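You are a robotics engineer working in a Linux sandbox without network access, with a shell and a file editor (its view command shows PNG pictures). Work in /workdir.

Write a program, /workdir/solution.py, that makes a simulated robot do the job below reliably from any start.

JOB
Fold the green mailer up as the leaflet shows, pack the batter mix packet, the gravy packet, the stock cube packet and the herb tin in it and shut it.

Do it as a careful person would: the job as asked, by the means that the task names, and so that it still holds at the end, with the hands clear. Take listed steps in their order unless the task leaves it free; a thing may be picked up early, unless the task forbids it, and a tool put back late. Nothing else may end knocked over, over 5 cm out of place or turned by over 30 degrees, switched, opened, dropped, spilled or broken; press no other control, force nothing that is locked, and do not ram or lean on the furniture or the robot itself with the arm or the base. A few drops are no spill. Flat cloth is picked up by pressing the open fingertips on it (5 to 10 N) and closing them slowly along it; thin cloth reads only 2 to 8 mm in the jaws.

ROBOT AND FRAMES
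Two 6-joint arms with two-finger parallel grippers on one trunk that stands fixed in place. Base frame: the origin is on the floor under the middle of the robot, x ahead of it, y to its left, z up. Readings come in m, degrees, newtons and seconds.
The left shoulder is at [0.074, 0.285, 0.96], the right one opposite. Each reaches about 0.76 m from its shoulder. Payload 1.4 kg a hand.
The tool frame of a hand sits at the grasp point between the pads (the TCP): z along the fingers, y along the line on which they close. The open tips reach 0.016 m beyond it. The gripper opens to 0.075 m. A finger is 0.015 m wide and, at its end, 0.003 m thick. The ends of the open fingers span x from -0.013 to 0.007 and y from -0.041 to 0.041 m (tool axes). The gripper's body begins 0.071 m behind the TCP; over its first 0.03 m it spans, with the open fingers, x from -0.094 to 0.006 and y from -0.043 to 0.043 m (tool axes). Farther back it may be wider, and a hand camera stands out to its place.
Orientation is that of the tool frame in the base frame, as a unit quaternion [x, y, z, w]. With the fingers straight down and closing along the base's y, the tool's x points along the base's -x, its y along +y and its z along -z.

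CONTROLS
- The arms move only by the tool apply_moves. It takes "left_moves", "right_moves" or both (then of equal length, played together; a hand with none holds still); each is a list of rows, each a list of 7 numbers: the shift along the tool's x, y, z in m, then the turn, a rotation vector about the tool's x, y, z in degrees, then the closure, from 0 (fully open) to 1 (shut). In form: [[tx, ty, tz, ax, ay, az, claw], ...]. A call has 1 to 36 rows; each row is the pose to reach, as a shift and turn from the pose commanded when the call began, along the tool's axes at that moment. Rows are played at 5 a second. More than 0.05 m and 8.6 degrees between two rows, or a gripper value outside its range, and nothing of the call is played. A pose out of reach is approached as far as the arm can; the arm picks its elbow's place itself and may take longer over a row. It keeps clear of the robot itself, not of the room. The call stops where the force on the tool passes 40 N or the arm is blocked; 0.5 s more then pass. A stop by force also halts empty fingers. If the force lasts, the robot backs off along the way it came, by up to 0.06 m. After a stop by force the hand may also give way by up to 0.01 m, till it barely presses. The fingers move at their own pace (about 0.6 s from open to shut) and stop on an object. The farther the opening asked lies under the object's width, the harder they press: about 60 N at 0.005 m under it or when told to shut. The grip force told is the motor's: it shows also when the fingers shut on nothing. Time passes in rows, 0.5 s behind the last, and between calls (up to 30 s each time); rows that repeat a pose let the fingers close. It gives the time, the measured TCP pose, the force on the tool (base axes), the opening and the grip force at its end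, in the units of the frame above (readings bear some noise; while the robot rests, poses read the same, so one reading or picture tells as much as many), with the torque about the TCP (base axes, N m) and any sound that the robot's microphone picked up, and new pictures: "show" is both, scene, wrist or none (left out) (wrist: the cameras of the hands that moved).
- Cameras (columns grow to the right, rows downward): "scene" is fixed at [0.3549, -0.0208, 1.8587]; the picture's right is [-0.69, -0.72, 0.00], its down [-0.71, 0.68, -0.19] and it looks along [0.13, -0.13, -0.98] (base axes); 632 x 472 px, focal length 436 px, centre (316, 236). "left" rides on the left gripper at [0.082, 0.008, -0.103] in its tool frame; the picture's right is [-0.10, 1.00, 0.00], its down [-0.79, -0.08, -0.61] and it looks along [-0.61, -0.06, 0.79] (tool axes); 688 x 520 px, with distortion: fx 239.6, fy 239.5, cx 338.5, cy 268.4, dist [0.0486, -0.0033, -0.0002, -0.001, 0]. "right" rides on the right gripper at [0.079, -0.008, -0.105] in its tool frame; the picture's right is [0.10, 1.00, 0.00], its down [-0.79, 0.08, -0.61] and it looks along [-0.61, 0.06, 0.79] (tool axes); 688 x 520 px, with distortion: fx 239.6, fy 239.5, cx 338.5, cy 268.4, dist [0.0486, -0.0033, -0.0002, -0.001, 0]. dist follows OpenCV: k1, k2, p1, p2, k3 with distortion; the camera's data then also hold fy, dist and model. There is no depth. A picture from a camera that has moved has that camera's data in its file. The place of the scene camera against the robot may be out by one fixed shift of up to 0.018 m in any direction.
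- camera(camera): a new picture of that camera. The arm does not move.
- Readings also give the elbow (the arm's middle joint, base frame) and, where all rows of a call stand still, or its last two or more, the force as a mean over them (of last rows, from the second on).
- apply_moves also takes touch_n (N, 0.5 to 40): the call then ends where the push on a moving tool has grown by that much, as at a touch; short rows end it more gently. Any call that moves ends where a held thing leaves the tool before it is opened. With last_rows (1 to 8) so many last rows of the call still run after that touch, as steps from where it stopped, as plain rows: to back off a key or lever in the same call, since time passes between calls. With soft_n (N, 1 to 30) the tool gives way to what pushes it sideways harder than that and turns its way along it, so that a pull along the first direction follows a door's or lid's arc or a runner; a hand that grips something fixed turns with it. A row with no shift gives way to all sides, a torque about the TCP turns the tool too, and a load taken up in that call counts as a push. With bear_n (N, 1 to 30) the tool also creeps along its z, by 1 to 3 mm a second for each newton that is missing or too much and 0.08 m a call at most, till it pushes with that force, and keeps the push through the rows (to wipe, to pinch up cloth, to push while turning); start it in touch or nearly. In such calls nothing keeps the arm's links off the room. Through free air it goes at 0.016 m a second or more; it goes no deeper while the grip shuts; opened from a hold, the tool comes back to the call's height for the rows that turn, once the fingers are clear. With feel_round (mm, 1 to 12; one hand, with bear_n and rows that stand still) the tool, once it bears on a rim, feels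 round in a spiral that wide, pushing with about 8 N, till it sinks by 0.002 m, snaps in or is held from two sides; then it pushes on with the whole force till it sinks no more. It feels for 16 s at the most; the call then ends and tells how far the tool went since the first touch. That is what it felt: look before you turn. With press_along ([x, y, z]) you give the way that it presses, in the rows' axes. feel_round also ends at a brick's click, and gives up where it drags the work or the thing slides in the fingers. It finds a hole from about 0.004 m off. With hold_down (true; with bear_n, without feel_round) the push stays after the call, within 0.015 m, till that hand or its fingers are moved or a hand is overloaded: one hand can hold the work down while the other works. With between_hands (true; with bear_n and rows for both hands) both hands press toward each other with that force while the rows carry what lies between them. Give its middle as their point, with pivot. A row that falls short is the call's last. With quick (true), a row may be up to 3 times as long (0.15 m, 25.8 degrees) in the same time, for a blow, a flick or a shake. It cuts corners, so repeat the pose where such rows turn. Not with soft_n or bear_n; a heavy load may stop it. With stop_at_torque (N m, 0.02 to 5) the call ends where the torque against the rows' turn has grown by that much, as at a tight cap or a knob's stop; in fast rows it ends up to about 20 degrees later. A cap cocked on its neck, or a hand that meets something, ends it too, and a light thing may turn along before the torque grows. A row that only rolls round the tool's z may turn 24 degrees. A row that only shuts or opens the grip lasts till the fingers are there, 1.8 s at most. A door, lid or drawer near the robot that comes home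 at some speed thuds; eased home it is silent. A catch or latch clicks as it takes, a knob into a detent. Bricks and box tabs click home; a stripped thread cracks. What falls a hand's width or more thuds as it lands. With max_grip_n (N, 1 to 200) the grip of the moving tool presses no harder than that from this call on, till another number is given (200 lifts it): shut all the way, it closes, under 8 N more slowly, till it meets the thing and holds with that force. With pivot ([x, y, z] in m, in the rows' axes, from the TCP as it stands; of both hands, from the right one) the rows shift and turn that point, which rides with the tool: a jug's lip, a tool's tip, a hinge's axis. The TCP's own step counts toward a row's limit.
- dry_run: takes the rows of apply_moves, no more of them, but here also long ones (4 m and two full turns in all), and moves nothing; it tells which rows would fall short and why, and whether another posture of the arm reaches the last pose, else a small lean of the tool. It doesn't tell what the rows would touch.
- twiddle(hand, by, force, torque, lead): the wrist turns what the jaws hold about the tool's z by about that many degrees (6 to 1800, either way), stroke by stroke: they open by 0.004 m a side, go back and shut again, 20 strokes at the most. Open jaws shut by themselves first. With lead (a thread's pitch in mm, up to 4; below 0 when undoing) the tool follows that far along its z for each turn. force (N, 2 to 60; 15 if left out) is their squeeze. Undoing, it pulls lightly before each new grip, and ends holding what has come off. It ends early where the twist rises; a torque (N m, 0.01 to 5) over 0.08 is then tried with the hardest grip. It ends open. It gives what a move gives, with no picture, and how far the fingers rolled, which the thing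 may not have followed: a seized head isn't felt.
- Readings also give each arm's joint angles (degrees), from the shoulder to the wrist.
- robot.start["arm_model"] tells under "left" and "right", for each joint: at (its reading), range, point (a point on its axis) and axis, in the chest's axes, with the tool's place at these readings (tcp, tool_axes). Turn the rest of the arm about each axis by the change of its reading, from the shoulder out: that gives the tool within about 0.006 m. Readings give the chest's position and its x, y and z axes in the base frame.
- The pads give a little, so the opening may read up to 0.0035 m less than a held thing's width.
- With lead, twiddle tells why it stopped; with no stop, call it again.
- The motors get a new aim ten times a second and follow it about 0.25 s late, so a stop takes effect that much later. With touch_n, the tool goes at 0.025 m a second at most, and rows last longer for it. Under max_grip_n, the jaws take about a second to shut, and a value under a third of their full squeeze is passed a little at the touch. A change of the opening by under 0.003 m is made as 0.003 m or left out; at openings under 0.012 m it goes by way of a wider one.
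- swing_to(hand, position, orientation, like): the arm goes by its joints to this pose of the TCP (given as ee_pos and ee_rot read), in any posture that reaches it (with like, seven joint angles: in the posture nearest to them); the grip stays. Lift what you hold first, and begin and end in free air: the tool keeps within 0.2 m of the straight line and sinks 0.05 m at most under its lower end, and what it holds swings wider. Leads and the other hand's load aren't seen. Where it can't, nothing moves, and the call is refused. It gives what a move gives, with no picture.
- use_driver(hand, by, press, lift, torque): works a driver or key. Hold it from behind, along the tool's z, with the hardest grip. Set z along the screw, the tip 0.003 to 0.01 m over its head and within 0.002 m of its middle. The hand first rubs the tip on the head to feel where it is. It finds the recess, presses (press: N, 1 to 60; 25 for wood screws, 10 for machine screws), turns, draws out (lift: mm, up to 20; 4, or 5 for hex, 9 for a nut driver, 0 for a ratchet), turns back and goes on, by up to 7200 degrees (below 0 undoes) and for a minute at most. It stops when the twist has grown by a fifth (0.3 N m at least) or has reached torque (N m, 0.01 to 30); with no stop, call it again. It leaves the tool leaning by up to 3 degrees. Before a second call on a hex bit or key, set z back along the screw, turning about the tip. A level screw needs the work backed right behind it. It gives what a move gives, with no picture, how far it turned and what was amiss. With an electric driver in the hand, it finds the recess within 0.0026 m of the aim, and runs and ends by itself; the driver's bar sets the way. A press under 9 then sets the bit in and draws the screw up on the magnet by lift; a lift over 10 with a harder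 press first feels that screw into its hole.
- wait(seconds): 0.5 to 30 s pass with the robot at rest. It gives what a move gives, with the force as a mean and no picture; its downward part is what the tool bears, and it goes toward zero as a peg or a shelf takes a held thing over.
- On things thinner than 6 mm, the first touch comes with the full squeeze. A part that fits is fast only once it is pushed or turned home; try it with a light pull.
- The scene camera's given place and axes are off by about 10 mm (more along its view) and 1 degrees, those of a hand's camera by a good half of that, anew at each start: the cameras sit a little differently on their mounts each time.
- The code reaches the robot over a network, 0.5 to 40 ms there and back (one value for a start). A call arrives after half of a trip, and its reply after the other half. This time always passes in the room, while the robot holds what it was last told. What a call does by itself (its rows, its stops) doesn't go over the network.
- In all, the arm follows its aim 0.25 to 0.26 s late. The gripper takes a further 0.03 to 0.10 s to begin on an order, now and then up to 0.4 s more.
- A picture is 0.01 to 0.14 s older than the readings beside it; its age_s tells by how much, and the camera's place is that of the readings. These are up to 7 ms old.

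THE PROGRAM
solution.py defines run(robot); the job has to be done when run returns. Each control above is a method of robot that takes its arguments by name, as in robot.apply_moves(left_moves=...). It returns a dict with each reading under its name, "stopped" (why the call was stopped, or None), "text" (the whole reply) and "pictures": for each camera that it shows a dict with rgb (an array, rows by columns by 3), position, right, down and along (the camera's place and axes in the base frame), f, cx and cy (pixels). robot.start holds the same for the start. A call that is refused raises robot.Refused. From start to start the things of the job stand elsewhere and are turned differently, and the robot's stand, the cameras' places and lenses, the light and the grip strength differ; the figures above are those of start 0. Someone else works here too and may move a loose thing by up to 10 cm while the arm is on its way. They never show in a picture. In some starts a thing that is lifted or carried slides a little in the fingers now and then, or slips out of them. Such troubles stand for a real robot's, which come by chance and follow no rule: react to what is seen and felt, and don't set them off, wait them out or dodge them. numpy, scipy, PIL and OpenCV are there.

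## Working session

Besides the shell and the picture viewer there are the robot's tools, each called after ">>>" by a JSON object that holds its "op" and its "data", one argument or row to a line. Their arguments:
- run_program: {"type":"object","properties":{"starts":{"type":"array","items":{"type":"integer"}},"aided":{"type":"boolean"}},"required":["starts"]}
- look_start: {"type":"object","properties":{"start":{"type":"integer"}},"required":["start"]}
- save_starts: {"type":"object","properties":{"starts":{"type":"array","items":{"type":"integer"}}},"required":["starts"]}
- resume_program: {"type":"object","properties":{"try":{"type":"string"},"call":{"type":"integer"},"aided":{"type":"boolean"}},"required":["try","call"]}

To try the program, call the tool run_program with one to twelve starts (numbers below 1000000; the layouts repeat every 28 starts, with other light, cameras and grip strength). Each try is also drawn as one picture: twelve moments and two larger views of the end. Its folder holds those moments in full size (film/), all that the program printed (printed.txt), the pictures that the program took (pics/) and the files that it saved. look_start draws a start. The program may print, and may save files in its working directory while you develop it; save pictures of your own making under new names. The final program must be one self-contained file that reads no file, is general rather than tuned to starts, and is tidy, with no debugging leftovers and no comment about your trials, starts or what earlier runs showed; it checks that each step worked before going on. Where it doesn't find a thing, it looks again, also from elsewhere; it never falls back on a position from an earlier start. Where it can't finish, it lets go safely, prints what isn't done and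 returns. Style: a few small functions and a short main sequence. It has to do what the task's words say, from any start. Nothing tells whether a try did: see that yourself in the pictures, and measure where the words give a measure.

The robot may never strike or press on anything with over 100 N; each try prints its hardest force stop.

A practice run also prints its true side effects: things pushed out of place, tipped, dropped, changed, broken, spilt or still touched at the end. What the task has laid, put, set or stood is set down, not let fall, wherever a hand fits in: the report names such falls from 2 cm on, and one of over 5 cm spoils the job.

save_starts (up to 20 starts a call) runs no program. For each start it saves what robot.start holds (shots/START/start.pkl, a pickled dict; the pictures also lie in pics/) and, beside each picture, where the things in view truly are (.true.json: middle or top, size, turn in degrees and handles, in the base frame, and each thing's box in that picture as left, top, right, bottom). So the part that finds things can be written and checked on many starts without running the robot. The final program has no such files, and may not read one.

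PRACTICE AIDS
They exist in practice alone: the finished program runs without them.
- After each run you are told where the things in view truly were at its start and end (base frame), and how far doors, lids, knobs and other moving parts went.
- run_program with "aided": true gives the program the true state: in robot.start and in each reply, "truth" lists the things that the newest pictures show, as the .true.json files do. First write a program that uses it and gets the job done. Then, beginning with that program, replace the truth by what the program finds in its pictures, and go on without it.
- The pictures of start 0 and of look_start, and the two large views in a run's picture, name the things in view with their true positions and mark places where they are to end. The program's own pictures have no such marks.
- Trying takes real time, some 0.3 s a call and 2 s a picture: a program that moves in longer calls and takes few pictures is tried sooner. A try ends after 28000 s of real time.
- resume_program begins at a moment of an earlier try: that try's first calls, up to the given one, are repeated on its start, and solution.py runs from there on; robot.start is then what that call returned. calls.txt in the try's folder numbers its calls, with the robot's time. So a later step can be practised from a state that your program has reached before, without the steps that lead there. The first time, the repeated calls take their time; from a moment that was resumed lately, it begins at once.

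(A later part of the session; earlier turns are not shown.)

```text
truly, parts that move: green mailer right front ear turns from 90 (shut) to 0 (open) degrees: -0 at the start, -54.7 to 159.4 on the way, 89.6 at the end; green mailer right outer wall turns from 90 (shut) to 0 (open) degrees: 0 at the start, 0 to 90.4 on the way, 89.6 at the end; green mailer right wall top turns from 90 (shut) to 0 (open) degrees: 0 at the start, -0.1 to 99.7 on the way, 82.6 at the end; green mailer right inner wall turns from 90 (shut) to 0 (open) degrees: 0 at the start, 0 to 100.2 on the way, 97.1 at the end; green mailer front wall turns from 90 (shut) to 0 (open) degrees: 0 at the start, 0 to 154.8 on the way, 91.1 at the end; green mailer right back ear turns from 90 (shut) to 0 (open) degrees: 0 at the start, -57.4 to 155 on the way, 89.6 at the end; green mailer back wall turns from 90 (shut) to 0 (open) degrees: -0 at the start, -0 to 156.3 on the way, 91 at the end; green mailer left front ear turns from 90 (shut) to 0 (open) degrees: -0 at the start, -57.6 to 156 on the way, 89.6 at the end
Stopped in carry_mailer: the pictures don't show the mailer as expected
Stopped in carry_mailer: the pictures don't show the mailer as expected
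Stopped in pack_item: the pictures don't show the mailer as expected
Stopped in carry_mailer: the pictures don't show the mailer as expected
Stopped in carry_mailer: the pictures don't show the mailer as expected
Gave up (the mailer isn't to be seen). Not done: pack the packets and the tin; fold the lid's wings; fold the tuck flap and shut the lid

start 153: the program ran to its end; ended at 1297 s after 956 calls; force stops 0; side effects: none; picture: runs/138_start153/film.png
truly, at the start (base frame, m): green mailer middle [0.454, 0.107, 0.741], turned -37.0 degrees; batter mix packet middle [0.509, -0.339, 0.755], turned 94.0 degrees; green mailer inside top [0.457, 0.11, 0.743], turned -37.0 degrees; gravy packet middle [0.583, -0.337, 0.754], turned 89.0 degrees; stock cube packet middle [0.657, -0.336, 0.753], turned 93.0 degrees; herb tin middle [0.731, -0.334, 0.754], turned 88.0 degrees; green mailer left front ear middle [0.288, 0.111, 0.741], turned to -0.0 degrees (shut 90.0, open 0.0); green mailer front wall middle [0.394, 0.029, 0.741], turned to 0.0 degrees (shut 90.0, open 0.0); green mailer left outer wall middle [0.342, 0.193, 0.741], turned to 0.0 degrees (shut 90.0, open 0.0); green mailer left wall top middle [0.314, 0.215, 0.741], turned to 0.0 degrees (shut 90.0, open 0.0); green mailer left inner wall middle [0.286, 0.236, 0.741], turned to 0.0 degrees (shut 90.0, open 0.0); green mailer right front ear middle [0.502, -0.052, 0.741], turned to -0.0 degrees (shut 90.0, open 0.0); green mailer left back ear middle [0.407, 0.267, 0.741], turned to 0.0 degrees (shut 90.0, open 0.0); green mailer back wall middle [0.515, 0.186, 0.741], turned to -0.0 degrees (shut 90.0, open 0.0); green mailer right outer wall middle [0.566, 0.022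, 0.741], turned to 0.0 degrees (shut 90.0, open 0.0); green mailer right wall top middle [0.595, 0.0, 0.741], turned to 0.0 degrees (shut 90.0, open 0.0)
truly, at the end (base frame, m): green mailer left wall top middle [0.387, 0.29, 0.807], turned to 84.4 degrees (shut 90.0, open 0.0); green mailer left outer wall middle [0.387, 0.294, 0.774], turned to 89.6 degrees (shut 90.0, open 0.0); green mailer left lid wing middle [0.387, 0.283, 0.78], turned to 89.1 degrees (shut 90.0, open 0.0); green mailer left inner wall middle [0.387, 0.287, 0.775], turned to 94.9 degrees (shut 90.0, open 0.0); green mailer right wall top middle [0.389, 0.08, 0.807], turned to 88.2 degrees (shut 90.0, open 0.0); green mailer right outer wall middle [0.389, 0.077, 0.774], turned to 89.6 degrees (shut 90.0, open 0.0); green mailer right lid wing middle [0.389, 0.088, 0.78], turned to 89.1 degrees (shut 90.0, open 0.0); green mailer right inner wall middle [0.389, 0.084, 0.775], turned to 91.2 degrees (shut 90.0, open 0.0); green mailer lid middle [0.388, 0.185, 0.804], turned to 90.9 degrees (shut 90.0, open 0.0); green mailer front wall middle [0.321, 0.184, 0.774], turned to 89.2 degrees (shut 90.0, open 0.0); green mailer tuck flap middle [0.324, 0.185, 0.773], turned to 88.8 degrees (shut 90.0, open 0.0); green mailer back wall middle [0.454, 0.186, 0.774], turned to 91.2 degrees (shut 90.0, open 0.0); small steel tray middle [0.617, -0.336, 0.746], turned 91.0 degrees
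truly, parts that move: green mailer left front ear turns from 90 (shut) to 0 (open) degrees: -0 at the start, -54.3 to 157.3 on the way, 89.6 at the end; green mailer front wall turns from 90 (shut) to 0 (open) degrees: 0 at the start, 0 to 153.9 on the way, 89.2 at the end; green mailer left outer wall turns from 90 (shut) to 0 (open) degrees: 0 at the start, -0.1 to 90.4 on the way, 89.6 at the end; green mailer left wall top turns from 90 (shut) to 0 (open) degrees: 0 at the start, 0 to 98.7 on the way, 84.4 at the end; green mailer left inner wall turns from 90 (shut) to 0 (open) degrees: 0 at the start, 0 to 97.2 on the way, 94.9 at the end; green mailer right front ear turns from 90 (shut) to 0 (open) degrees: -0 at the start, -52.8 to 157 on the way, 89.6 at the end; green mailer left back ear turns from 90 (shut) to 0 (open) degrees: 0 at the start, -48.8 to 157.8 on the way, 89.6 at the end; green mailer back wall turns from 90 (shut) to 0 (open) degrees: -0 at the start, -0 to 154.2 on the way, 91.2 at the end
The mailer is folded, packed and shut.

start 154: the program ran to its end; ended at 1419 s after 1016 calls; force stops 0; side effects: none; picture: runs/138_start154/film.png
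truly, at the start (base frame, m): green mailer middle [0.293, 0.234, 0.741], turned -116.0 degrees; batter mix packet middle [0.46, -0.14, 0.755], turned 11.0 degrees; green mailer inside top [0.297, 0.232, 0.743], turned -116.0 degrees; gravy packet middle [0.471, -0.213, 0.754], turned 6.0 degrees; stock cube packet middle [0.481, -0.287, 0.753], turned 10.0 degrees; herb tin middle [0.491, -0.36, 0.754], turned 5.0 degrees; green mailer right back ear middle [0.322, 0.07, 0.741], turned to 0.0 degrees (shut 90.0, open 0.0); green mailer right outer wall middle [0.232, 0.107, 0.741], turned to 0.0 degrees (shut 90.0, open 0.0); green mailer right wall top middle [0.216, 0.075, 0.741], turned to 0.0 degrees (shut 90.0, open 0.0); green mailer right inner wall middle [0.201, 0.043, 0.741], turned to 0.0 degrees (shut 90.0, open 0.0); pot stand frame middle [0.455, -0.665, 0.749], turned -90.0 degrees; green mailer right lid wing middle [0.418, 0.039, 0.741], turned to 0.0 degrees (shut 90.0, open 0.0); green mailer right front ear middle [0.147, 0.156, 0.741], turned to -0.0 degrees (shut 90.0, open 0.0); green mailer back wall middle [0.383, 0.191, 0.741], turned to -0.0 degrees (shut 90.0, open 0.0); green mailer lid middle [0.47, 0.148, 0.741], turned to 0.0 degrees (shut 90.0, open 0.0); green mailer front wall middle [0.205, 0.277, 0.741], turned to 0.0 degrees (shut 90.0, open 0.0)
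truly, at the end (base frame, m): green mailer left wall top middle [0.384, 0.286, 0.807], turned to 83.7 degrees (shut 90.0, open 0.0); green mailer left outer wall middle [0.384, 0.29, 0.774], turned to 89.6 degrees (shut 90.0, open 0.0); green mailer left lid wing middle [0.384, 0.278, 0.78], turned to 90.9 degrees (shut 90.0, open 0.0); green mailer left inner wall middle [0.384, 0.282, 0.775], turned to 95.6 degrees (shut 90.0, open 0.0); green mailer right wall top middle [0.39, 0.076, 0.807], turned to 80.2 degrees (shut 90.0, open 0.0); green mailer right outer wall middle [0.39, 0.073, 0.774], turned to 89.7 degrees (shut 90.0, open 0.0); green mailer right inner wall middle [0.39, 0.08, 0.776], turned to 99.1 degrees (shut 90.0, open 0.0); green mailer right lid wing middle [0.39, 0.084, 0.78], turned to 89.1 degrees (shut 90.0, open 0.0); green mailer lid middle [0.388, 0.181, 0.804], turned to 90.9 degrees (shut 90.0, open 0.0); green mailer front wall middle [0.32, 0.179, 0.774], turned to 89.2 degrees (shut 90.0, open 0.0); green mailer tuck flap middle [0.323, 0.179, 0.773], turned to 88.8 degrees (shut 90.0, open 0.0); green mailer back wall middle [0.453, 0.183, 0.774], turned to 91.2 degrees (shut 90.0, open 0.0); small steel tray middle [0.475, -0.247, 0.746], turned 8.0 degrees; leaflet middle [0.786, 0.254, 0.873], turned -77.0 degrees
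truly, parts that move: green mailer right back ear turns from 90 (shut) to 0 (open) degrees: 0 at the start, -49.7 to 153.6 on the way, 89.7 at the end; green mailer right outer wall turns from 90 (shut) to 0 (open) degrees: 0 at the start, 0 to 90.4 on the way, 89.7 at the end; green mailer right wall top turns from 90 (shut) to 0 (open) degrees: 0 at the start, -1.3 to 90.5 on the way, 80.2 at the end; green mailer right inner wall turns from 90 (shut) to 0 (open) degrees: 0 at the start, -1.1 to 104.4 on the way, 99.1 at the end; green mailer right lid wing turns from 90 (shut) to 0 (open) degrees: 0 at the start, 0 to 150.1 on the way, 89.1 at the end; green mailer right front ear turns from 90 (shut) to 0 (open) degrees: -0 at the start, -68 to 157.4 on the way, 89.6 at the end; green mailer back wall turns from 90 (shut) to 0 (open) degrees: -0 at the start, -0.1 to 154.4 on the way, 91.2 at the end; green mailer lid turns from 90 (shut) to 0 (open) degrees: 0 at the start, -6.7 to 90.9 on the way, 90.9 at the end
The mailer is folded, packed and shut.

start 155: the program ran to its end; ended at 1230 s after 906 calls; force stops 0; side effects: none; picture: runs/138_start155/film.png
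truly, at the start (base frame, m): green mailer middle [0.352, 0.235, 0.741], turned -93.0 degrees; batter mix packet middle [0.256, -0.169, 0.755], turned 54.0 degrees; green mailer inside top [0.356, 0.235, 0.743], turned -93.0 degrees; gravy packet middle [0.313, -0.216, 0.754], turned 49.0 degrees; stock cube packet middle [0.37, -0.263, 0.753], turned 53.0 degrees; herb tin middle [0.428, -0.31, 0.754], turned 48.0 degrees; green mailer right outer wall middle [0.345, 0.094, 0.741], turned to 0.0 degrees (shut 90.0, open 0.0); green mailer right wall top middle [0.343, 0.059, 0.741], turned to 0.0 degrees (shut 90.0, open 0.0); green mailer right front ear middle [0.248, 0.105, 0.741], turned to -0.0 degrees (shut 90.0, open 0.0); green mailer right inner wall middle [0.341, 0.023, 0.741], turned to 0.0 degrees (shut 90.0, open 0.0); green mailer right back ear middle [0.443, 0.096, 0.741], turned to 0.0 degrees (shut 90.0, open 0.0); green mailer front wall middle [0.253, 0.24, 0.741], turned to 0.0 degrees (shut 90.0, open 0.0); green mailer back wall middle [0.451, 0.23, 0.741], turned to -0.0 degrees (shut 90.0, open 0.0); small steel tray middle [0.339, -0.238, 0.746], turned 51.0 degrees; green mailer right lid wing middle [0.543, 0.104, 0.741], turned to 0.0 degrees (shut 90.0, open 0.0); green mailer lid middle [0.548, 0.226, 0.741], turned to 0.0 degrees (shut 90.0, open 0.0)
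truly, at the end (base frame, m): green mailer left wall top middle [0.381, 0.299, 0.807], turned to 81.3 degrees (shut 90.0, open 0.0); green mailer left outer wall middle [0.381, 0.303, 0.774], turned to 89.6 degrees (shut 90.0, open 0.0); green mailer left lid wing middle [0.381, 0.292, 0.78], turned to 89.1 degrees (shut 90.0, open 0.0); green mailer left inner wall middle [0.381, 0.296, 0.776], turned to 98.0 degrees (shut 90.0, open 0.0); green mailer right wall top middle [0.395, 0.09, 0.806], turned to 93.8 degrees (shut 90.0, open 0.0); green mailer right outer wall middle [0.396, 0.086, 0.774], turned to 89.6 degrees (shut 90.0, open 0.0); green mailer right lid wing middle [0.395, 0.097, 0.78], turned to 89.1 degrees (shut 90.0, open 0.0); green mailer right inner wall middle [0.395, 0.093, 0.774], turned to 85.5 degrees (shut 90.0, open 0.0); green mailer lid middle [0.389, 0.195, 0.804], turned to 90.9 degrees (shut 90.0, open 0.0); green mailer front wall middle [0.321, 0.19, 0.774], turned to 89.2 degrees (shut 90.0, open 0.0); green mailer tuck flap middle [0.324, 0.19, 0.773], turned to 88.8 degrees (shut 90.0, open 0.0); small steel tray middle [0.339, -0.238, 0.746], turned 51.0 degrees; green mailer back wall middle [0.454, 0.199, 0.774], turned to 91.2 degrees (shut 90.0, open 0.0)
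truly, parts that move: green mailer right outer wall turns from 90 (shut) to 0 (open) degrees: 0 at the start, 0 to 90.4 on the way, 89.6 at the end; green mailer right wall top turns from 90 (shut) to 0 (open) degrees: 0 at the start, 0 to 98.3 on the way, 93.8 at the end; green mailer right front ear turns from 90 (shut) to 0 (open) degrees: -0 at the start, -54.9 to 159.7 on the way, 89.6 at the end; green mailer right inner wall turns from 90 (shut) to 0 (open) degrees: 0 at the start, 0 to 99.2 on the way, 85.5 at the end; green mailer right back ear turns from 90 (shut) to 0 (open) degrees: 0 at the start, -45.6 to 158.2 on the way, 90.1 at the end; green mailer front wall turns from 90 (shut) to 0 (open) degrees: 0 at the start, 0 to 154.8 on the way, 89.2 at the end; green mailer back wall turns from 90 (shut) to 0 (open) degrees: -0 at the start, -0 to 153.3 on the way, 91.2 at the end; green mailer right lid wing turns from 90 (shut) to 0 (open) degrees: 0 at the start, 0 to 152.3 on the way, 89.1 at the end
The mailer is folded, packed and shut.
```

```bash
cd /workdir && ls runs/138_start152 runs/138_start152/film && cat runs/138_start152/printed.txt | head -20 && wc -l runs/138_start152/calls.txt && ls runs/138_start152/pics | wc -l
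```

```text
runs/138_start152:
calls.txt
film
film.png
pics
printed.txt
solution.py

runs/138_start152/film:
00_0s.png
01_117s.png
02_375s.png
03_697s.png
04_877s.png
05_1057s.png
06_1151s.png
07_1219s.png
08_1249s.png
09_1273s.png
10_1289s.png
11_1306s.png
Stopped in carry_mailer: the pictures don't show the mailer as expected
Stopped in carry_mailer: the pictures don't show the mailer as expected
Stopped in pack_item: the pictures don't show the mailer as expected
Stopped in carry_mailer: the pictures don't show the mailer as expected
Stopped in carry_mailer: the pictures don't show the mailer as expected
Gave up (the mailer isn't to be seen). Not done: pack the packets and the tin; fold the lid's wings; fold the tuck flap and shut the lid
949 runs/138_start152/calls.txt
458
```

View /workdir/runs/138_start152/film.png

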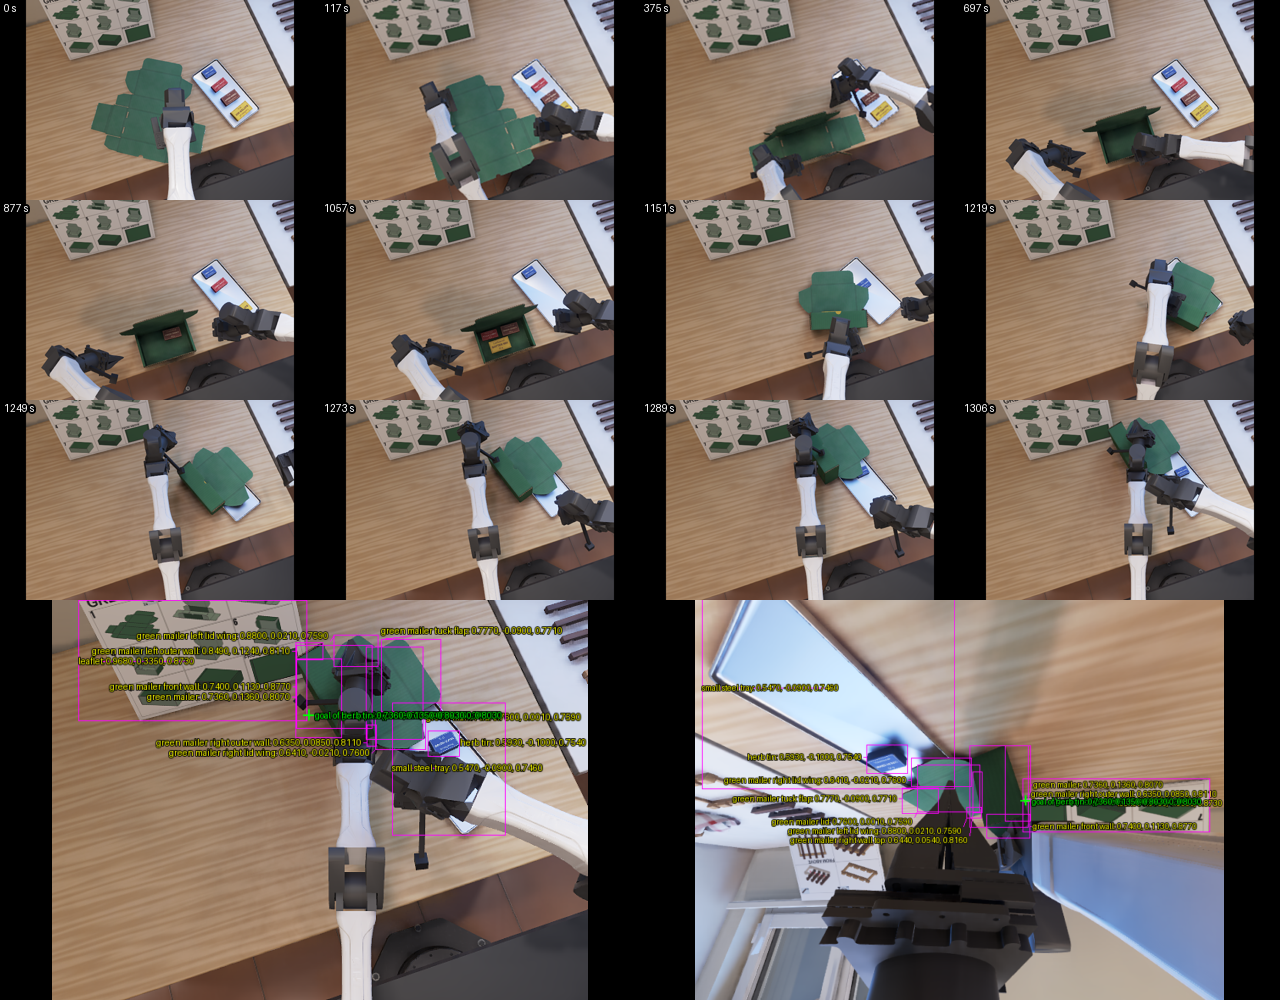

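```bash
cd /workdir && cat src/f_pack.py src/g_main.py
```

```text
# ---------------------------------------------------------------- finding the things to pack

Item = namedtuple('Item', 'name size pinkness warmth slot')
ITEMS = (
    Item('gravy packet', (75, 42, 21), (0.1, 0.42), (-0.12, 9), (42, 33)),
    Item('stock cube packet', (70, 34, 19), (0.33, 9), (0.1, 9), (-44, 35)),
    Item('batter mix packet', (85, 48, 22), (-9, -0.12), (0.14, 9), (-37, -22)),
    Item('herb tin', (58, 40, 20), (0, 9), (-9, -0.31), (50, -24)),
)
CELL = 1.5
Top = namedtuple('Top', 'place rot size score', defaults=[np.eye(3), None, 0])


def likeness(view, lens, item, plane, reach, strictness=0):
    """A map of a plane: 1 where the picture has the item's colour, and -1 where it hasn't."""
    cells = np.dstack(np.meshgrid(*(np.arange(-half, half + 0.1, CELL) for half in reach)))
    pixels = np.float32(view.pixels(lens, plane.place + cells @ plane.rot.T[:2]))
    unlettered = cv2.morphologyEx(cv2.remap(view.rgb, pixels, None, cv2.INTER_LINEAR), cv2.MORPH_OPEN,
                                  cv2.getStructuringElement(cv2.MORPH_ELLIPSE, (7, 7)))
    red, green, blue = cv2.split(np.log(unlettered + np.float32(15 + 0.23 * np.percentile(unlettered, 85))))
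    margins = [np.minimum(tint - low, high - tint) for tint, (low, high) in
               ((red - 2 * green + blue, item.pinkness), (red - blue, item.warmth))]
    return np.clip((np.minimum(*margins) - strictness) / 0.04, -1, 1)


def stencil(size, yaw, eye):
    """Plus on an item's top and minus round it, leaving out where the eye sees its sides and their mirror image."""
    top = vec((1, 1), (-1, 1), (-1, -1), (1, -1)) * size[:2] / 2 @ rz(-yaw)[:2, :2]
    mirrored = top + np.clip((eye[:2] - top) * 2 * size[2] / (eye[2] + 2 * size[2]), -45, 45)
    on_top, outline = np.zeros((2, 141, 141), np.float32)
    for picture, corners in ((on_top, top), (outline, np.r_[top, mirrored])):
        cv2.fillConvexPoly(picture, cv2.convexHull(np.int32((corners / CELL + 70) * 16)), 1, shift=4)
    ring = cv2.dilate(outline, np.ones((11, 11))) - outline
    return (on_top / on_top.sum() - ring / ring.sum()) / 2


def fit_top(view, lens, item, top, reach):
    """Move and turn an item's top, within reach, to where it suits the picture best."""
    for reach, yaws in ((reach, range(-90, 90, 10)), ((24, 24), range(-20, 21))):
        maps, fits = [likeness(view, lens, item, top, vec(*reach) + 70 * CELL, level) for level in (0, 0.03, 0.06)], []
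        for yaw in yaws:
            weights = stencil(top.size, yaw, (lens.eye - top.place) @ top.rot)
            for evidence in maps:
                _, score, _, cell = cv2.minMaxLoc(cv2.matchTemplate(evidence, weights, cv2.TM_CCORR))
                fits.append((score, yaw, cell))
        score, yaw, cell = max(fits)
        top = Top(top.place + top.rot[:, :2] @ (vec(*cell) * CELL - reach), top.rot @ rz(yaw), top.size, score)
    return top


def find(rig, view, item, near, reach):
    """The top of an item that lies flat or stands on its long edge, if the picture shows it near a place."""
    length, width, height = item.size
    lying, standing = (fit_top(view, rig.lens(view), item, Top(vec(*near.place[:2], size[2] + 3), near.rot, size), reach)
                       for size in (item.size, (length, height, width)))
    if lying.score < 0.7 < standing.score and standing.score > lying.score + 0.17:
        return standing
    return lying if lying.score > 0.55 else None


LOOKOUTS = (((400, -130, 170), (60, 20, 15)), ((420, -280, 190), (0, 0, 0)), ((520, -200, 190), (20, 10, 35)),
            ((330, 0, 190), (50, 50, 15)), ((330, -420, 190), (-30, -30, 0)))


def search(rig, item, first=0):
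    """Look for an item all over the table, from one place after another, asking less and less of how plainly it shows."""
    best, enough = Top(None), 0.86
    for place, leaning in LOOKOUTS[first:] + LOOKOUTS[:first]:
        rig.right.travel(rig.local(Aim(vec(*place), lean(*leaning), FULL_GAP)))
        for camera in ('right', 'scene'):
            top = find(rig, rig.view(camera), item, rig.local(Top(vec(500, -60, 0))), (300, 480))
            if top and top.score > best.score:
                best = top
            if best.score > enough:
                return best
            enough -= 0.04
    raise Unfinished(f"the {item.name} isn't to be seen")


# ---------------------------------------------------------------- packing

EASY_REACH, SLOT_REACH = 535, 592


def astride_item(arm, place, rolls, crosswise, gap):
    """The jaws at a place, as near upright as the arm's reach and the room allow; None if it is out of reach."""
    def cost(option):
        tilt, cross, aim = option
        by_mailer = (arm.crowding([aim]) - arm.crowding([aim], False)) * (gap > 0)
        return abs(tilt - 12) + 3 * abs(cross) + (by_mailer + arm.crowding([shifted(aim, 60 * UP)], False)) / 10

    def in_reach(option):
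        return all(joint_room(arm.plain_joints(shifted(option[2], height * UP))) > 4 for height in (0, 60))

    options = [(tilt, cross, Aim(place, turn(heading(roll) * cross) @ lean(roll, roll, tilt), gap))
               for roll in rolls for cross in crosswise for tilt in range(-12, 37, 4)]
    return min(filter(in_reach, options), key=cost, default=[None])[-1]


def hooking(arm, top):
    """The shut fingers laid over an item's far edge."""
    yaw, (_, bearing) = atan(top.rot[1, 0], top.rot[0, 0]), arm.from_shoulder(top.place)
    quarters = round((bearing - yaw) / 90)
    away = np.clip(yaw + 90 * quarters, bearing - 15, bearing + 15)
    return Aim(top.place + heading(away) * (top.size[quarters % 2] / 2 + 11) - 5 * UP, lean(away + 85, away, 55), 0)


def taking(arm, top):
    """The open jaws astride an item or, if it is too far off for that, the shut ones behind it."""
    yaw = atan(top.rot[1, 0], top.rot[0, 0])
    place = vec(*top.place[:2], max(top.size[2] - 26, 4))
    return astride_item(arm, place, (yaw, yaw + 180), (-14, -8, -4, 0, 4, 8), max(top.size[1], 34) + 17) or hooking(arm, top)


def close_in(rig, item, top):
    """Go over an item till the hand's camera shows it right below, unless the mailer's walls hide it from there.

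    Gives its top and the aim that takes it.
    """
    for slack in (10, 13, 18, 24, 24):
        aim = taking(rig.right, top)
        rig.right.travel(shifted(aim, 25 * UP - (60 if is_inside(top) else 40) * aim.rot[:, 2]))
        last, top = top, find(rig, rig.view('right'), item, top, (150, 150))
        if not top and is_inside(last):
            return last, aim
        if not top:
            break
        if np.linalg.norm(top.place - last.place) < slack and abs(turn_between(last.rot, top.rot)[2]) < 0.8 * slack:
            return top, Aim(aim.place + top.place - last.place, top.rot @ last.rot.T @ aim.rot, aim.gap)
    raise Stopped(f"the {item.name} isn't where it was seen")


def lower(arm, aim):
    """Go down along the fingers till they touch, or what they hold does. Gives their height."""
    arm.move(shifted(aim, 10 * UP - 28 * aim.rot[:, 2]), step=15, track=2, hold=3)
    arm.move(aim, Aim(force=-UP), step=6, track=2, most=1)
    return arm.felt_place()[2]


def draw_nearer(arm, aim):
    way = min(arm.from_shoulder(aim.place)[0] - EASY_REACH, 90) * unit(aim.rot[:, 2] * [-1, -1, 0])
    lower(arm, aim)
    arm.move(Aim(force=-2.5 * UP), Aim(aim.place + way), step=8, track=3, most=2)
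    arm.withdraw()


def pick_up(arm, item, top, aim):
    """Take an item by its sides. If the jaws stay too wide, they hold the tray's rim too, and go again above that."""
    height = lower(arm, aim)
    arm.move(Aim(vec(*aim.place[:2], height + 2), force=NO_FORCE), keep=True)
    arm.grip(0, 12)
    if arm.opening() > top.size[1] + 2:
        arm.grip(aim.gap, rows=3)
        arm.move(Aim(vec(*aim.place[:2], min(height + 11, top.size[2] - 2))), track=2, hold=3)
        arm.grip(0)
    if not item.size[2] - 5 < arm.opening() < item.size[1] + 3:
        raise Stopped(f'the jaws missed the {item.name}')
    arm.rig.set_in[item] = False
    arm.move(shifted(arm.aim(), -95 * aim.rot[:, 2] if is_inside(top) else 55 * UP), step=15)


def set_down(arm, aim):
    """Lower what the jaws hold, and let go if it rests on something low. Tells whether it was set down."""
    if lower(arm, aim) > 48 or not arm.is_carrying():
        return False
    arm.withdraw(arm.opening() + 10, -100 * aim.rot[:, 2])
    return True


def carry_in(rig, item):
    """Carry an item to its slot and set it down, the hand leaning away from the lid."""
    arm, slot = rig.right, vec(*item.slot, CARD + 1)
    if arm.from_shoulder(slot)[0] > SLOT_REACH:
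        bring_to(rig, vec(rig.spot[0], 110, TABLE))
    aim = astride_item(arm, slot, [180], [-14 * (slot[1] > 0)], 0) or Aim(slot, lean(180, 150, 30), 0)
    for goal in (Aim(vec(min(arm.aim().place[0], 190), -10, 110), aim.rot, 0), shifted(aim, 10 * UP - 100 * aim.rot[:, 2])):
        arm.travel(goal)
        if not arm.is_carrying():
            return False
    rig.glance('right')
    return set_down(arm, aim)


def packing_spot(rig, aim):
    """The place nearest the right arm at which the mailer leaves that arm room for an aim."""
    middles, radii = map(np.concatenate, zip(*(arm_balls('right', rig.right.plain_joints(shifted(aim, rise * UP)), aim.gap)
                                               for rise in (0, 60))))
    return max((vec(rig.spot[0], y, TABLE) for y in range(65, 250, 20)),
               key=lambda spot: min(45, *Shape(rig.tracker.angles(), spot, SQUARE_ON).distance(middles) - radii))


def look_inside(rig):
    rig.right.travel(Aim(vec(10, -10, 115), lean(180, 175, 14), FULL_GAP))
    return rig.glance('right')


def is_inside(top):
    return all(abs(top.place[:2]) < (100, 66))


def reach_for(rig, item, effort):
    """Find an item, bring it and the mailer within reach, and go over it."""
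    top = item in rig.set_in and find(rig, look_inside(rig), item, Top(UP), (75, 51))
    if top and is_inside(top):
        return close_in(rig, item, top)
    for _ in range(4):
        top = search(rig, item, effort)
        spot = packing_spot(rig, taking(rig.right, top))
        if not lies_at(rig, spot) or not rig.set_in:
            bring_to(rig, spot)
            look_inside(rig)
            top = search(rig, item, effort)
        top, aim = close_in(rig, item, top)
        if aim.gap:
            return top, aim
        draw_nearer(rig.right, aim)
    raise Stopped(f'the {item.name} is out of reach')


def pack_item(rig, item, effort):
    """Take an item to its slot. If it can't be set down there, put it back."""
    arm, (top, aim) = rig.right, reach_for(rig, item, effort)
    source = Aim(rig.to_base(aim.place) - TABLE * UP, rig.axes() @ aim.rot, 0)
    pick_up(arm, item, top, aim)
    try:
        rig.set_in[item] = carry_in(rig, item)
    finally:
        if arm.is_carrying():
            arm.move(Aim(vec(*arm.aim().place[:2], 115), force=NO_FORCE))
            arm.travel(shifted(rig.local(source), 110 * UP))
            set_down(arm, rig.local(source))
    if not rig.set_in[item]:
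        raise Stopped(f"the {item.name} didn't get to its place")


def is_packed(rig, item):
    """Whether an item was set down in the mailer, and lies clear of where the wings and the tuck flap come down."""
    if not rig.set_in.get(item):
        return False
    view = look_inside(rig)
    top = find(rig, view, item, Top(UP), (75, 51))
    if top:
        half = abs(top.rot) @ top.size / 2
        return abs(top.place[0]) + half[0] < 91 and -58 < top.place[1] - half[1] < 50
    inside = likeness(view, rig.lens(view), item, Top(24 * UP), (96, 63))
    return np.sum(inside > 0) * CELL ** 2 > 0.35 * item.size[0] * item.size[1]


def pack(rig):
    """Pack first what is easy to reach, and at the end see that none has been pushed aside."""
    def remoteness(item):
        aim = taking(rig.right, search(rig, item))
        return 0 if aim.gap else rig.right.from_shoulder(aim.place)[0]

    for item in [*sorted(ITEMS, key=remoteness), *ITEMS]:
        until(rig, lambda: is_packed(rig, item), pack_item, item)
    rig.right.stand_back()
    rig.spot = BEST_SPOT


# ---------------------------------------------------------------- the job

STEPS = (
    ('find the mailer', survey),
    ('lay it within reach', lambda rig: repeat(rig, lambda: lies_at(rig, rig.spot), slide_blank, tries=5)),
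    ('fold the front wall', lambda rig: until(rig, lambda: rig.angle('front') > 84, raise_front)),
    ('fold the back wall', lambda rig: until(rig, lambda: rig.angle('back') > 82, raise_back)),
    ('fold the ears in', lambda rig: fold_on_both_sides(rig, EARS)),
    ('fold the side walls', fold_side_walls),
    ('pack the packets and the tin', pack),
    ("fold the lid's wings", fold_wings),
    ('fold the tuck flap and shut the lid', shut_lid),
)


def run(robot):
    rig = Rig(robot)
    for number, (_, step) in enumerate(STEPS):
        try:
            step(rig)
        except (Unfinished, Stopped, robot.Refused) as trouble:
            print(f'Gave up ({trouble}). Not done:', '; '.join(name for name, _ in STEPS[number:]))
            let_go(rig)
            return
    print('The mailer is folded, packed and shut.')
```

```bash
cd /workdir && grep -n "^def \|^[A-Z_, ]* = " src/e_fold.py | cut -c1-140; 
```

```text
5:SQUARE_ON = -90.0
6:BEST_SPOT = vec(385, 180, TABLE)
7:SURVEY = (
14:def repeat(rig, done, action, *arguments, tries=3):
31:def until(rig, done, action, *arguments):
37:def look_it_over(rig):
56:def let_go(rig):
65:def survey(rig):
82:def free_spot(tracker, views):
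99:def lies_at(rig, spot):
104:def toward(rig, spot, share):
110:def reaching(arm, place):
117:def touch_down(rig, aims):
124:NOTCHES = vec(((-171, 69), (171, -69)), ((-171, -69), (171, 69)), ((-100, 261), (171, -69)), ((-171, -69), (100, 261)))
127:def slide_blank(rig, effort):
161:def carry_mailer(rig, spot, effort):
174:def bring_to(rig, spot):
180:def bear_down(arm, aim, force):
189:def press_on(arm, aim, force):
195:def on_front(arm, x, angle):
200:def grip_front(arm, x, force):
209:def hold_floor(rig, place, rot, gap=0):
214:def tip_up(arm, pivot, angle):
224:def expect_wall(rig, wall):
231:def pinch_up_wing(rig, effort):
252:def hold_floor_for_back(rig):
256:def lift_lid(rig, effort):
276:def lift_front_edge(rig, effort):
300:def raise_front(rig, effort):
328:def raise_back(rig, effort):
363:FLAPS = {   # where a finger pushes each flap and how far; the tool's first and last lean, and the angles between them
371:EARS, FOLDED_IN = ('back ear', 'front ear'), 83
372:WATCHING_WING = Aim(vec(170, -10, 170), lean(30, 170, 35), 0)
375:def fold_flap(arm, name, effort):
397:def crease_wing(arm, name):
415:def fold_flaps(rig, arm, names, effort):
428:def fold_in(rig, arm, flaps):
433:def fold_on_both_sides(rig, flaps):
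439:def fold_wings(rig):
446:WALL_LEAN = 24
449:def room_by_wing(arm):
453:def flatten_wing(rig, effort):
464:def set_back(rig, arm, effort):
481:def hold_for_side(arm):
487:SIDE_ROLLING = (   # the angles of the outer wall, top and inner wall; the jaws' tilt and gap; the force
492:SIDE_ROLLING_AGAIN = ((70, 45, 45, 38, 75, 2), (90, 52, 20, 32, 72, 2), *SIDE_ROLLING[7:])
495:def pushing_side(arm, outer, top, inner, tilt, gap=0, force=0):
503:def expect_side(arm, *angles):
509:def crease_side(rig, arm, effort):
532:def is_curled(arm):
536:def roll_side(rig, arm):
555:def astride_wall(arm, height, tilt, gap):
559:def squeeze_side(rig, arm):
573:def press_side_home(rig, arm, effort):
582:def fold_side(rig, arm, effort):
604:def side_is_home(rig, hand):
608:def fold_side_walls(rig):
620:OVER_LID = lean(180, 0, 15)
621:WATCHING_LID = Aim(vec(230, -62, 150), lean(210, 210, 30), 0)
624:def hold_right_wall(rig):
637:def lid_lowered(rig):
641:def crease_tuck(rig, effort):
664:def press_lid_home(rig):
671:def swing_lid_shut(rig, effort):
708:def shut_lid(rig):
```

```bash
cd /workdir && cat src/d_rig.py
```

```text
# ---------------------------------------------------------------- moving the arms

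Aim = namedtuple('Aim', 'place rot gap force', defaults=[None] * 4)
NO_FORCE = vec(0, 0, 0)
WATCHING = {'left': Aim(vec(-170, -10, 170), lean(150, 10, 35), 0),
            'right': Aim(vec(200, -40, 150), lean(160, 170, 30), 0)}


def between(a, b, share):
    return Aim(a.place + share * (b.place - a.place), blend(a.rot, b.rot, share),
               a.gap + share * (b.gap - a.gap), a.force + share * (b.force - a.force))


def shifted(aim, shift):
    return aim._replace(place=aim.place + shift)


def rows_needed(a, b, step, turn_step, force_step):
    return int(1 + 0.999 * max(np.linalg.norm(b.place - a.place) / step,
                               np.linalg.norm(turn_between(a.rot, b.rot)) / turn_step,
                               np.linalg.norm(b.force - a.force) / force_step))


def in_rows(starts, paths, *limits):
    """Cut the arms' paths into equally many rows. What an aim leaves out stays as it was."""
    rows = [starts]
    for k in range(max(map(len, paths.values()))):
        last = rows[-1]
        aims = {arm: Aim(*(old if new is None else np.array(new, float)
                           for old, new in zip(last[arm], path[min(k, len(path) - 1)])))
                for arm, path in paths.items()}
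        count = max(rows_needed(last[arm], aims[arm], *limits) for arm in aims)
        rows += [{arm: between(last[arm], aims[arm], (n + 1) / count) for arm in aims} for n in range(count)]
    return rows[1:]


class Arm:
    """Leads a point of the tool through aims in the mailer's frame. An aim's force is what the point should exert."""

    def __init__(self, rig, hand):
        self.rig, self.hand, self.side, self.post = rig, hand, SIDE[hand], WATCHING[hand]
        self.point, self.gap, self.adrift = FINGERTIP, min(self.opening(), FULL_GAP), False
        self.start_afresh()

    def start_afresh(self):
        self.joints = self.reading()
        self.told = Aim(*read_pose(self.rig.reply, self.hand), self.gap, NO_FORCE)
        self.force, self.trend, self.trim, self.anchor = NO_FORCE, np.zeros(6), np.zeros(6), None

    @property
    def other(self):
        return self.rig.arms[OTHER[self.hand]]

    def mirrored(self, x, y, z):
        """A place on this arm's side of the mailer."""
        return vec(self.side * x, y, z)

    def reading(self):
        return read_joints(self.rig.reply, self.hand)

    def opening(self):
        return self.rig.reply[self.hand + '_finger_gap'] * 1000

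    def is_pressing(self):
        return self.force.any()

    def is_carrying(self):
        return self.gap == 0 and self.opening() > 10

    def errors(self, joints):
        return self.rig.tracker.joint_errors(self.hand, joints)

    def aim_at(self, joints):
        pose, axes = posture(self.hand, joints + self.errors(joints)), self.rig.axes()
        return Aim(self.rig.from_base(pose.tcp + pose.rot @ self.point), axes.T @ pose.rot, self.gap, self.force @ axes)

    def aim(self):
        return self.aim_at(self.joints)

    def felt_place(self):
        return self.aim_at(self.reading()).place

    def from_shoulder(self, place):
        """How far off a place is, and in which direction."""
        away = place - self.rig.from_base(vec(60, -300 * self.side, 0))
        return np.hypot(*away[:2]), atan(away[1], away[0])

    def plain_joints(self, aim):
        return joints_for(self.hand, self.rig.to_base(aim.place - aim.rot @ self.point), self.rig.axes() @ aim.rot)

    def joints_at(self, aim):
        return nearest_joints(self.hand, self.rig.to_base(aim.place), self.rig.axes() @ aim.rot, self.point, self.errors)

    def lead_with(self, across=0.0):
        """Lead the middle between the fingertips from now on, or a point that far toward one of them."""
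        self.point = FINGERTIP + vec(0, across, 0)

    def levers(self):
        pose = posture(self.hand, self.joints)
        return np.cross(pose.axes, pose.tcp + pose.rot @ self.point - pose.points)

    def order(self, aim):
        """The pose to ask for, so that the soft, sticky joints bring the point to the aim."""
        joints = self.joints_at(aim)
        self.trend = np.clip(self.trend + np.clip((joints - self.joints) / 0.3, -1, 1), -1, 1)
        self.joints, self.gap, self.force = joints, aim.gap, self.rig.axes() @ aim.force
        return self.exerting(self.force)

    def exerting(self, force):
        friction = vec(0.35, 0.5 + 0.09 * abs(weight_torques(self.hand, self.joints)[1]), 0.6, 0.7, 0.65, 0.6)
        asked = self.joints + friction * self.trend + self.levers() @ force / JOINT_STIFFNESS + self.trim
        return Aim(*posture(self.hand, np.clip(asked, JOINT_LOW, JOINT_HIGH))[:2], self.gap, NO_FORCE)

    def hold_fast(self):
        """Keep the mailer here, against the other hand's pushes, till this hand is moved."""
        self.anchor = read_pose(self.rig.reply, self.hand)[0]

    def resist_drift(self):
        drift = (read_pose(self.rig.reply, self.hand)[0] - self.anchor) * LEVEL
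        self.force = np.clip(self.force - 0.2 * (drift - np.clip(drift, -1, 1)), vec(-8, -8, -30), 8)

    def catch_up(self, most):
        """Ask for more where a joint trails, up to what makes a force of `most`."""
        limit = most * np.linalg.norm(self.levers(), axis=1) / JOINT_STIFFNESS + 0.7
        self.trim = np.clip(self.trim + 0.7 * (self.joints - self.reading()), -limit, limit)

    def row(self, order):
        shift = (order.place - self.told.place) @ self.told.rot / 1000
        return np.r_[shift, turn_between(self.told.rot, order.rot), np.clip(1 - order.gap / FULL_GAP, 0, 1)].tolist()

    def move(self, *aims, **options):
        self.rig.move({self: aims}, **options)

    def grip(self, gap, force=None, rows=6):
        """Move the fingers alone."""
        self.gap = gap
        self.rig.play([{self: self.told._replace(gap=gap)}] * rows, force)

    def stay(self):
        """Tell the arm to stay where it is, so that it is known again what it was last told."""
        read = [self.rig.reply[self.hand + name] for name in ('_ee_pos', '_ee_rot', '_joint angles')]
        try:
            self.rig.robot.swing_to(hand=self.hand, position=read[0], orientation=read[1], like=read[2])
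            self.adrift = False
        except self.rig.robot.Refused:
            self.adrift = True

    def crowding(self, aims, with_others=True):
        """A measure of how near the arm comes to its limits, the table and the trunk, the mailer and the other arm."""
        shape, total = self.rig.tracker.shape(), 0
        others, other_radii = arm_balls(self.other.hand, self.other.joints, self.other.gap)
        for aim in aims:
            joints = self.plain_joints(aim)
            middles, radii = arm_balls(self.hand, joints, FULL_GAP if self.is_carrying() else aim.gap)
            distances = [middles[:, 2] - TABLE - 25, box_distance(middles, *TRUNK)]
            if with_others:
                distances += [shape.distance(middles), np.min(cdist(middles, others) - other_radii, axis=1)]
            room = np.min(distances - radii, axis=1)
            total += np.sum(np.maximum(25 - room, 0) ** 2) + 2 * np.clip(5 - joint_room(joints), 0, 14) ** 2
        return total

    def route(self, places, goal):
        """Aims through the places, the tool turning on the way as its joints would."""
        way = np.cumsum([0, *np.linalg.norm(np.diff(places, axis=0), axis=1) + 1])
        change = self.joints_at(goal) - self.joints
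        shares = np.union1d(np.linspace(0, 1, int(2 + max(way[-1] / 35, abs(change).max() / 12))), way / way[-1])
        return [Aim(vec(*(np.interp(share * way[-1], way, column) for column in np.transpose(places))),
                    self.aim_at(self.joints + share * change).rot, goal.gap if share > 0.3 else self.gap, NO_FORCE)
                for share in shares[1:]]

    def travel(self, goal):
        """Go through free air by the roomiest of a few ways."""
        start, end = self.aim().place, goal.place
        aside = self.mirrored(max(230, *self.side * vec(start[0], end[0])), -30, max(140, (start[2] + end[2]) / 2))
        wide = [vec(aside[0] + 70 * self.side, y, z + 40) for _, y, z in (start, end)]
        ways = [[], [aside], [start + 60 * UP, aside], [aside, end + 60 * UP], wide]
        for height in max(start[2], end[2]) + vec(0, 40, 90):
            ways.append([vec(*start[:2], height), vec(*end[:2], height)])
        routes = [self.route([start, *way, end], goal) for way in ways]
        touched = self.rig.touched
        self.move(*min(routes, key=lambda aims: self.crowding(aims) + 10 * len(aims)), step=40, turn_step=7.5, hold=2)
        self.rig.touched = touched

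    def approach(self, goal):
        """Go near the work, and take a closer look from there."""
        self.travel(goal)
        self.rig.glance(self.hand)

    def withdraw(self, gap=None, shift=75 * UP):
        """Ease off, let go, and draw back."""
        self.move(Aim(force=NO_FORCE), force_step=6, hold=2)
        if gap:
            self.grip(gap, rows=3)
        self.move(shifted(self.aim(), shift), hold=0)

    def stand_back(self, farther=0):
        self.lead_with()
        self.travel(shifted(self.post, farther * self.mirrored(1, 0, 0.7)))
        if self.adrift:
            self.stay()
            self.start_afresh()


class Rig:
    """The robot, and what it knows of the mailer."""

    def __init__(self, robot):
        self.robot, self.reply = robot, robot.start
        self.tracker, self.touched, self.unsure = Tracker(), False, []
        self.spot, self.listening_to, self.clicks, self.set_in = None, None, Counter(), {}
        self.arms = {hand: Arm(self, hand) for hand in SIDE}
        self.left, self.right = self.arms.values()

    def axes(self):
        return rz(self.tracker.frame()[1])

    def to_base(self, place):
        return self.tracker.frame()[0] + place @ self.axes().T

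    def from_base(self, place):
        return (place - self.tracker.frame()[0]) @ self.axes()

    def local(self, aim):
        """An aim in the base frame, with its height taken from the table, as one in the mailer's frame."""
        return aim._replace(place=self.from_base(aim.place + TABLE * UP), rot=self.axes().T @ aim.rot)

    def angle(self, crease):
        return self.tracker[crease][0]

    def shape(self, changes=()):
        """The mailer in its own frame, with some of its creases at other angles."""
        return Shape({**self.tracker.angles(), **dict(changes)})

    def view(self, camera):
        return View(camera, self.robot.camera(camera=camera)['pictures'][camera], self.reply)

    def lens(self, view):
        eye, axes = self.tracker.lens(view)[0]
        return Lens(self.from_base(eye), self.axes().T @ axes)

    def expect(self, crease, angle):
        """Take a crease to be at this angle, till the next full look has tried the others too."""
        self.tracker.assume(crease, angle, 8)
        self.unsure.append(crease)

    def glance(self, hand):
        view = self.view(hand)
        if not self.tracker.update([view], [], self.touched):
            self.touched = True
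            self.look()
        self.touched = False
        return view

    def look(self):
        """Fit the model to new pictures from the scene camera and from each hand that isn't pressing."""
        views = [self.view('scene')] + [self.view(hand) for hand, arm in self.arms.items() if not arm.is_pressing()]
        if not self.tracker.update(views, self.unsure, self.touched):
            raise Stopped("the pictures don't show the mailer as expected")
        self.touched, self.unsure = False, []
        return views

    def wait(self, seconds):
        self.note(self.robot.wait(seconds=seconds))

    def note(self, reply):
        self.reply = reply
        self.clicks[self.listening_to] += reply.get('heard', '').count('click')

    def send(self, orders, grip):
        """Send rows of orders. Gives those that were left undone, and why."""
        paths = {arm: [row[arm] for row in orders] for arm in orders[0]}
        orders = in_rows({arm: arm.told for arm in paths}, paths, 48, 8.4, 1)
        while orders:
            moves = {arm.hand + '_moves': [arm.row(row[arm]) for row in orders[:36]] for arm in paths}
            self.note(self.robot.apply_moves(**moves, **{'max_grip_n': grip} if grip else {}))
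            trouble = self.reply['stopped'] or ''.join(re.findall('out of reach.*', self.reply['text']))
            if trouble:
                rows = [*map(int, re.findall(r'row (\d+)', trouble)), len(orders)]
                return orders[min(rows) - 1:], trouble
            for arm in paths:
                arm.told = orders[:36][-1][arm]
            orders = orders[36:]
        return [], None

    def play(self, orders, grip=None):
        """Play rows of orders, going on after a passing hitch: card that gives in the jaws reads as a lost grip."""
        for _ in range(4):
            wanted = {arm: arm.told for arm in self.arms.values()}
            orders, trouble = self.send(orders, grip)
            if not trouble:
                return
            if self.reply['stopped']:
                orders = [{**wanted, **row} for row in orders]
                self.left.adrift = self.right.adrift = True
            else:
                for arm in orders[0]:
                    arm.stay()
            for arm, order in orders[0].items():
                arm.told = Aim(*read_pose(self.reply, arm.hand), order.gap, NO_FORCE)
            if 'left the tool' not in trouble and 'out of reach' not in trouble:
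                break
        for arm in orders[0]:
            arm.start_afresh()
        raise Stopped(trouble)

    def move(self, paths, step=25, turn_step=5, force_step=2, hold=1, track=0, most=4, keep=False, grip=None):
        """Lead the arms along their paths. With `track`, make up for their lag after every so many rows."""
        rows = in_rows({arm: arm.aim() for arm in paths}, paths, step, turn_step, force_step)
        rows += rows[-1:] * hold
        self.touched = True
        for arm in paths:
            arm.trim, arm.anchor = arm.trim * bool(track or keep), None
        holders = [arm for arm in self.arms.values() if arm.anchor is not None and not grip]
        for first in range(0, len(rows), track or len(rows)):
            self.play([{**{arm: arm.order(aim) for arm, aim in row.items()},
                        **{arm: arm.exerting(arm.force - arm.other.force * LEVEL) for arm in holders}}
                       for row in rows[first:][:track or None]], grip)
            for arm in paths if track else ():
                arm.catch_up(most)
            for arm in holders:
                arm.resist_drift()
```

```bash
cd /workdir && awk 'NR>=735 && NR<=850' runs/138_start152/calls.txt | cut -c1-150
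```

```text
735 1024.7 s apply_moves
736 1025.5 s apply_moves
737 1026.4 s apply_moves
738 1029.5 s apply_moves
739 1031.1 s apply_moves
740 1037.3 s apply_moves
741 1040.3 s apply_moves
742 1040.4 s camera
743 1040.5 s camera
744 1040.5 s camera
745 1040.6 s camera
746 1041.8 s apply_moves
747 1042.8 s apply_moves
748 1043.7 s apply_moves
749 1044.7 s apply_moves
750 1045.6 s apply_moves
751 1046.5 s apply_moves
752 1047.5 s apply_moves
753 1048.4 s apply_moves
754 1049.2 s apply_moves
755 1050.3 s apply_moves
756 1052.0 s apply_moves
757 1053.4 s apply_moves
758 1054.6 s apply_moves
759 1057.0 s apply_moves
760 1057.0 s camera
761 1057.0 s camera
762 1057.1 s camera
763 1060.2 s apply_moves
764 1060.2 s camera
765 1064.2 s apply_moves
766 1064.2 s camera
767 1065.2 s camera
768 1068.5 s apply_moves
769 1074.9 s apply_moves
770 1075.0 s camera
771 1076.2 s apply_moves
772 1077.4 s apply_moves
773 1078.1 s apply_moves
774 1080.3 s apply_moves
775 1081.2 s apply_moves
776 1082.1 s apply_moves
777 1083.1 s apply_moves
778 1084.0 s apply_moves
779 1085.0 s apply_moves
780 1086.0 s apply_moves
781 1087.0 s apply_moves
782 1087.9 s apply_moves
783 1088.8 s apply_moves
784 1089.6 s apply_moves
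785 1090.7 s apply_moves
786 1092.0 s apply_moves
787 1093.2 s apply_moves
788 1099.6 s apply_moves
789 1101.2 s apply_moves
790 1101.2 s camera
791 1101.3 s camera
792 1101.3 s camera
793 1103.9 s apply_moves
794 1103.9 s camera
795 1107.0 s apply_moves
796 1107.0 s camera
797 1108.1 s camera
798 1113.4 s apply_moves
799 1113.5 s camera
800 1115.1 s apply_moves
801 1115.2 s camera
802 1116.6 s apply_moves
803 1117.5 s apply_moves
804 1118.3 s apply_moves
805 1119.2 s apply_moves
806 1120.1 s apply_moves
807 1121.1 s apply_moves
808 1122.0 s apply_moves
809 1123.2 s apply_moves
810 1124.3 s apply_moves
811 1125.5 s apply_moves
812 1126.6 s apply_moves
813 1127.5 s apply_moves
814 1128.7 s apply_moves
815 1129.8 s apply_moves
816 1133.8 s apply_moves
817 1133.8 s camera
818 1134.8 s camera
819 1138.8 s apply_moves
820 1138.9 s camera
821 1139.8 s camera
822 1144.7 s apply_moves
823 1151.2 s apply_moves
824 1151.2 s camera
825 1151.3 s camera
826 1151.4 s camera
827 1151.4 s camera
828 1154.0 s apply_moves
829 1155.1 s apply_moves
830 1156.2 s apply_moves
831 1157.0 s apply_moves
832 1158.9 s apply_moves
833 1159.9 s apply_moves
834 1160.9 s apply_moves
835 1161.8 s apply_moves
836 1162.8 s apply_moves
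837 1163.7 s apply_moves
838 1164.7 s apply_moves
839 1165.8 s apply_moves
840 1166.8 s apply_moves
841 1167.7 s apply_moves
842 1168.6 s apply_moves
843 1169.6 s apply_moves
844 1170.3 s apply_moves
845 1171.5 s apply_moves
846 1172.8 s apply_moves
847 1173.9 s apply_moves
848 1179.3 s apply_moves
849 1181.3 s apply_moves
850 1181.4 s camera
```

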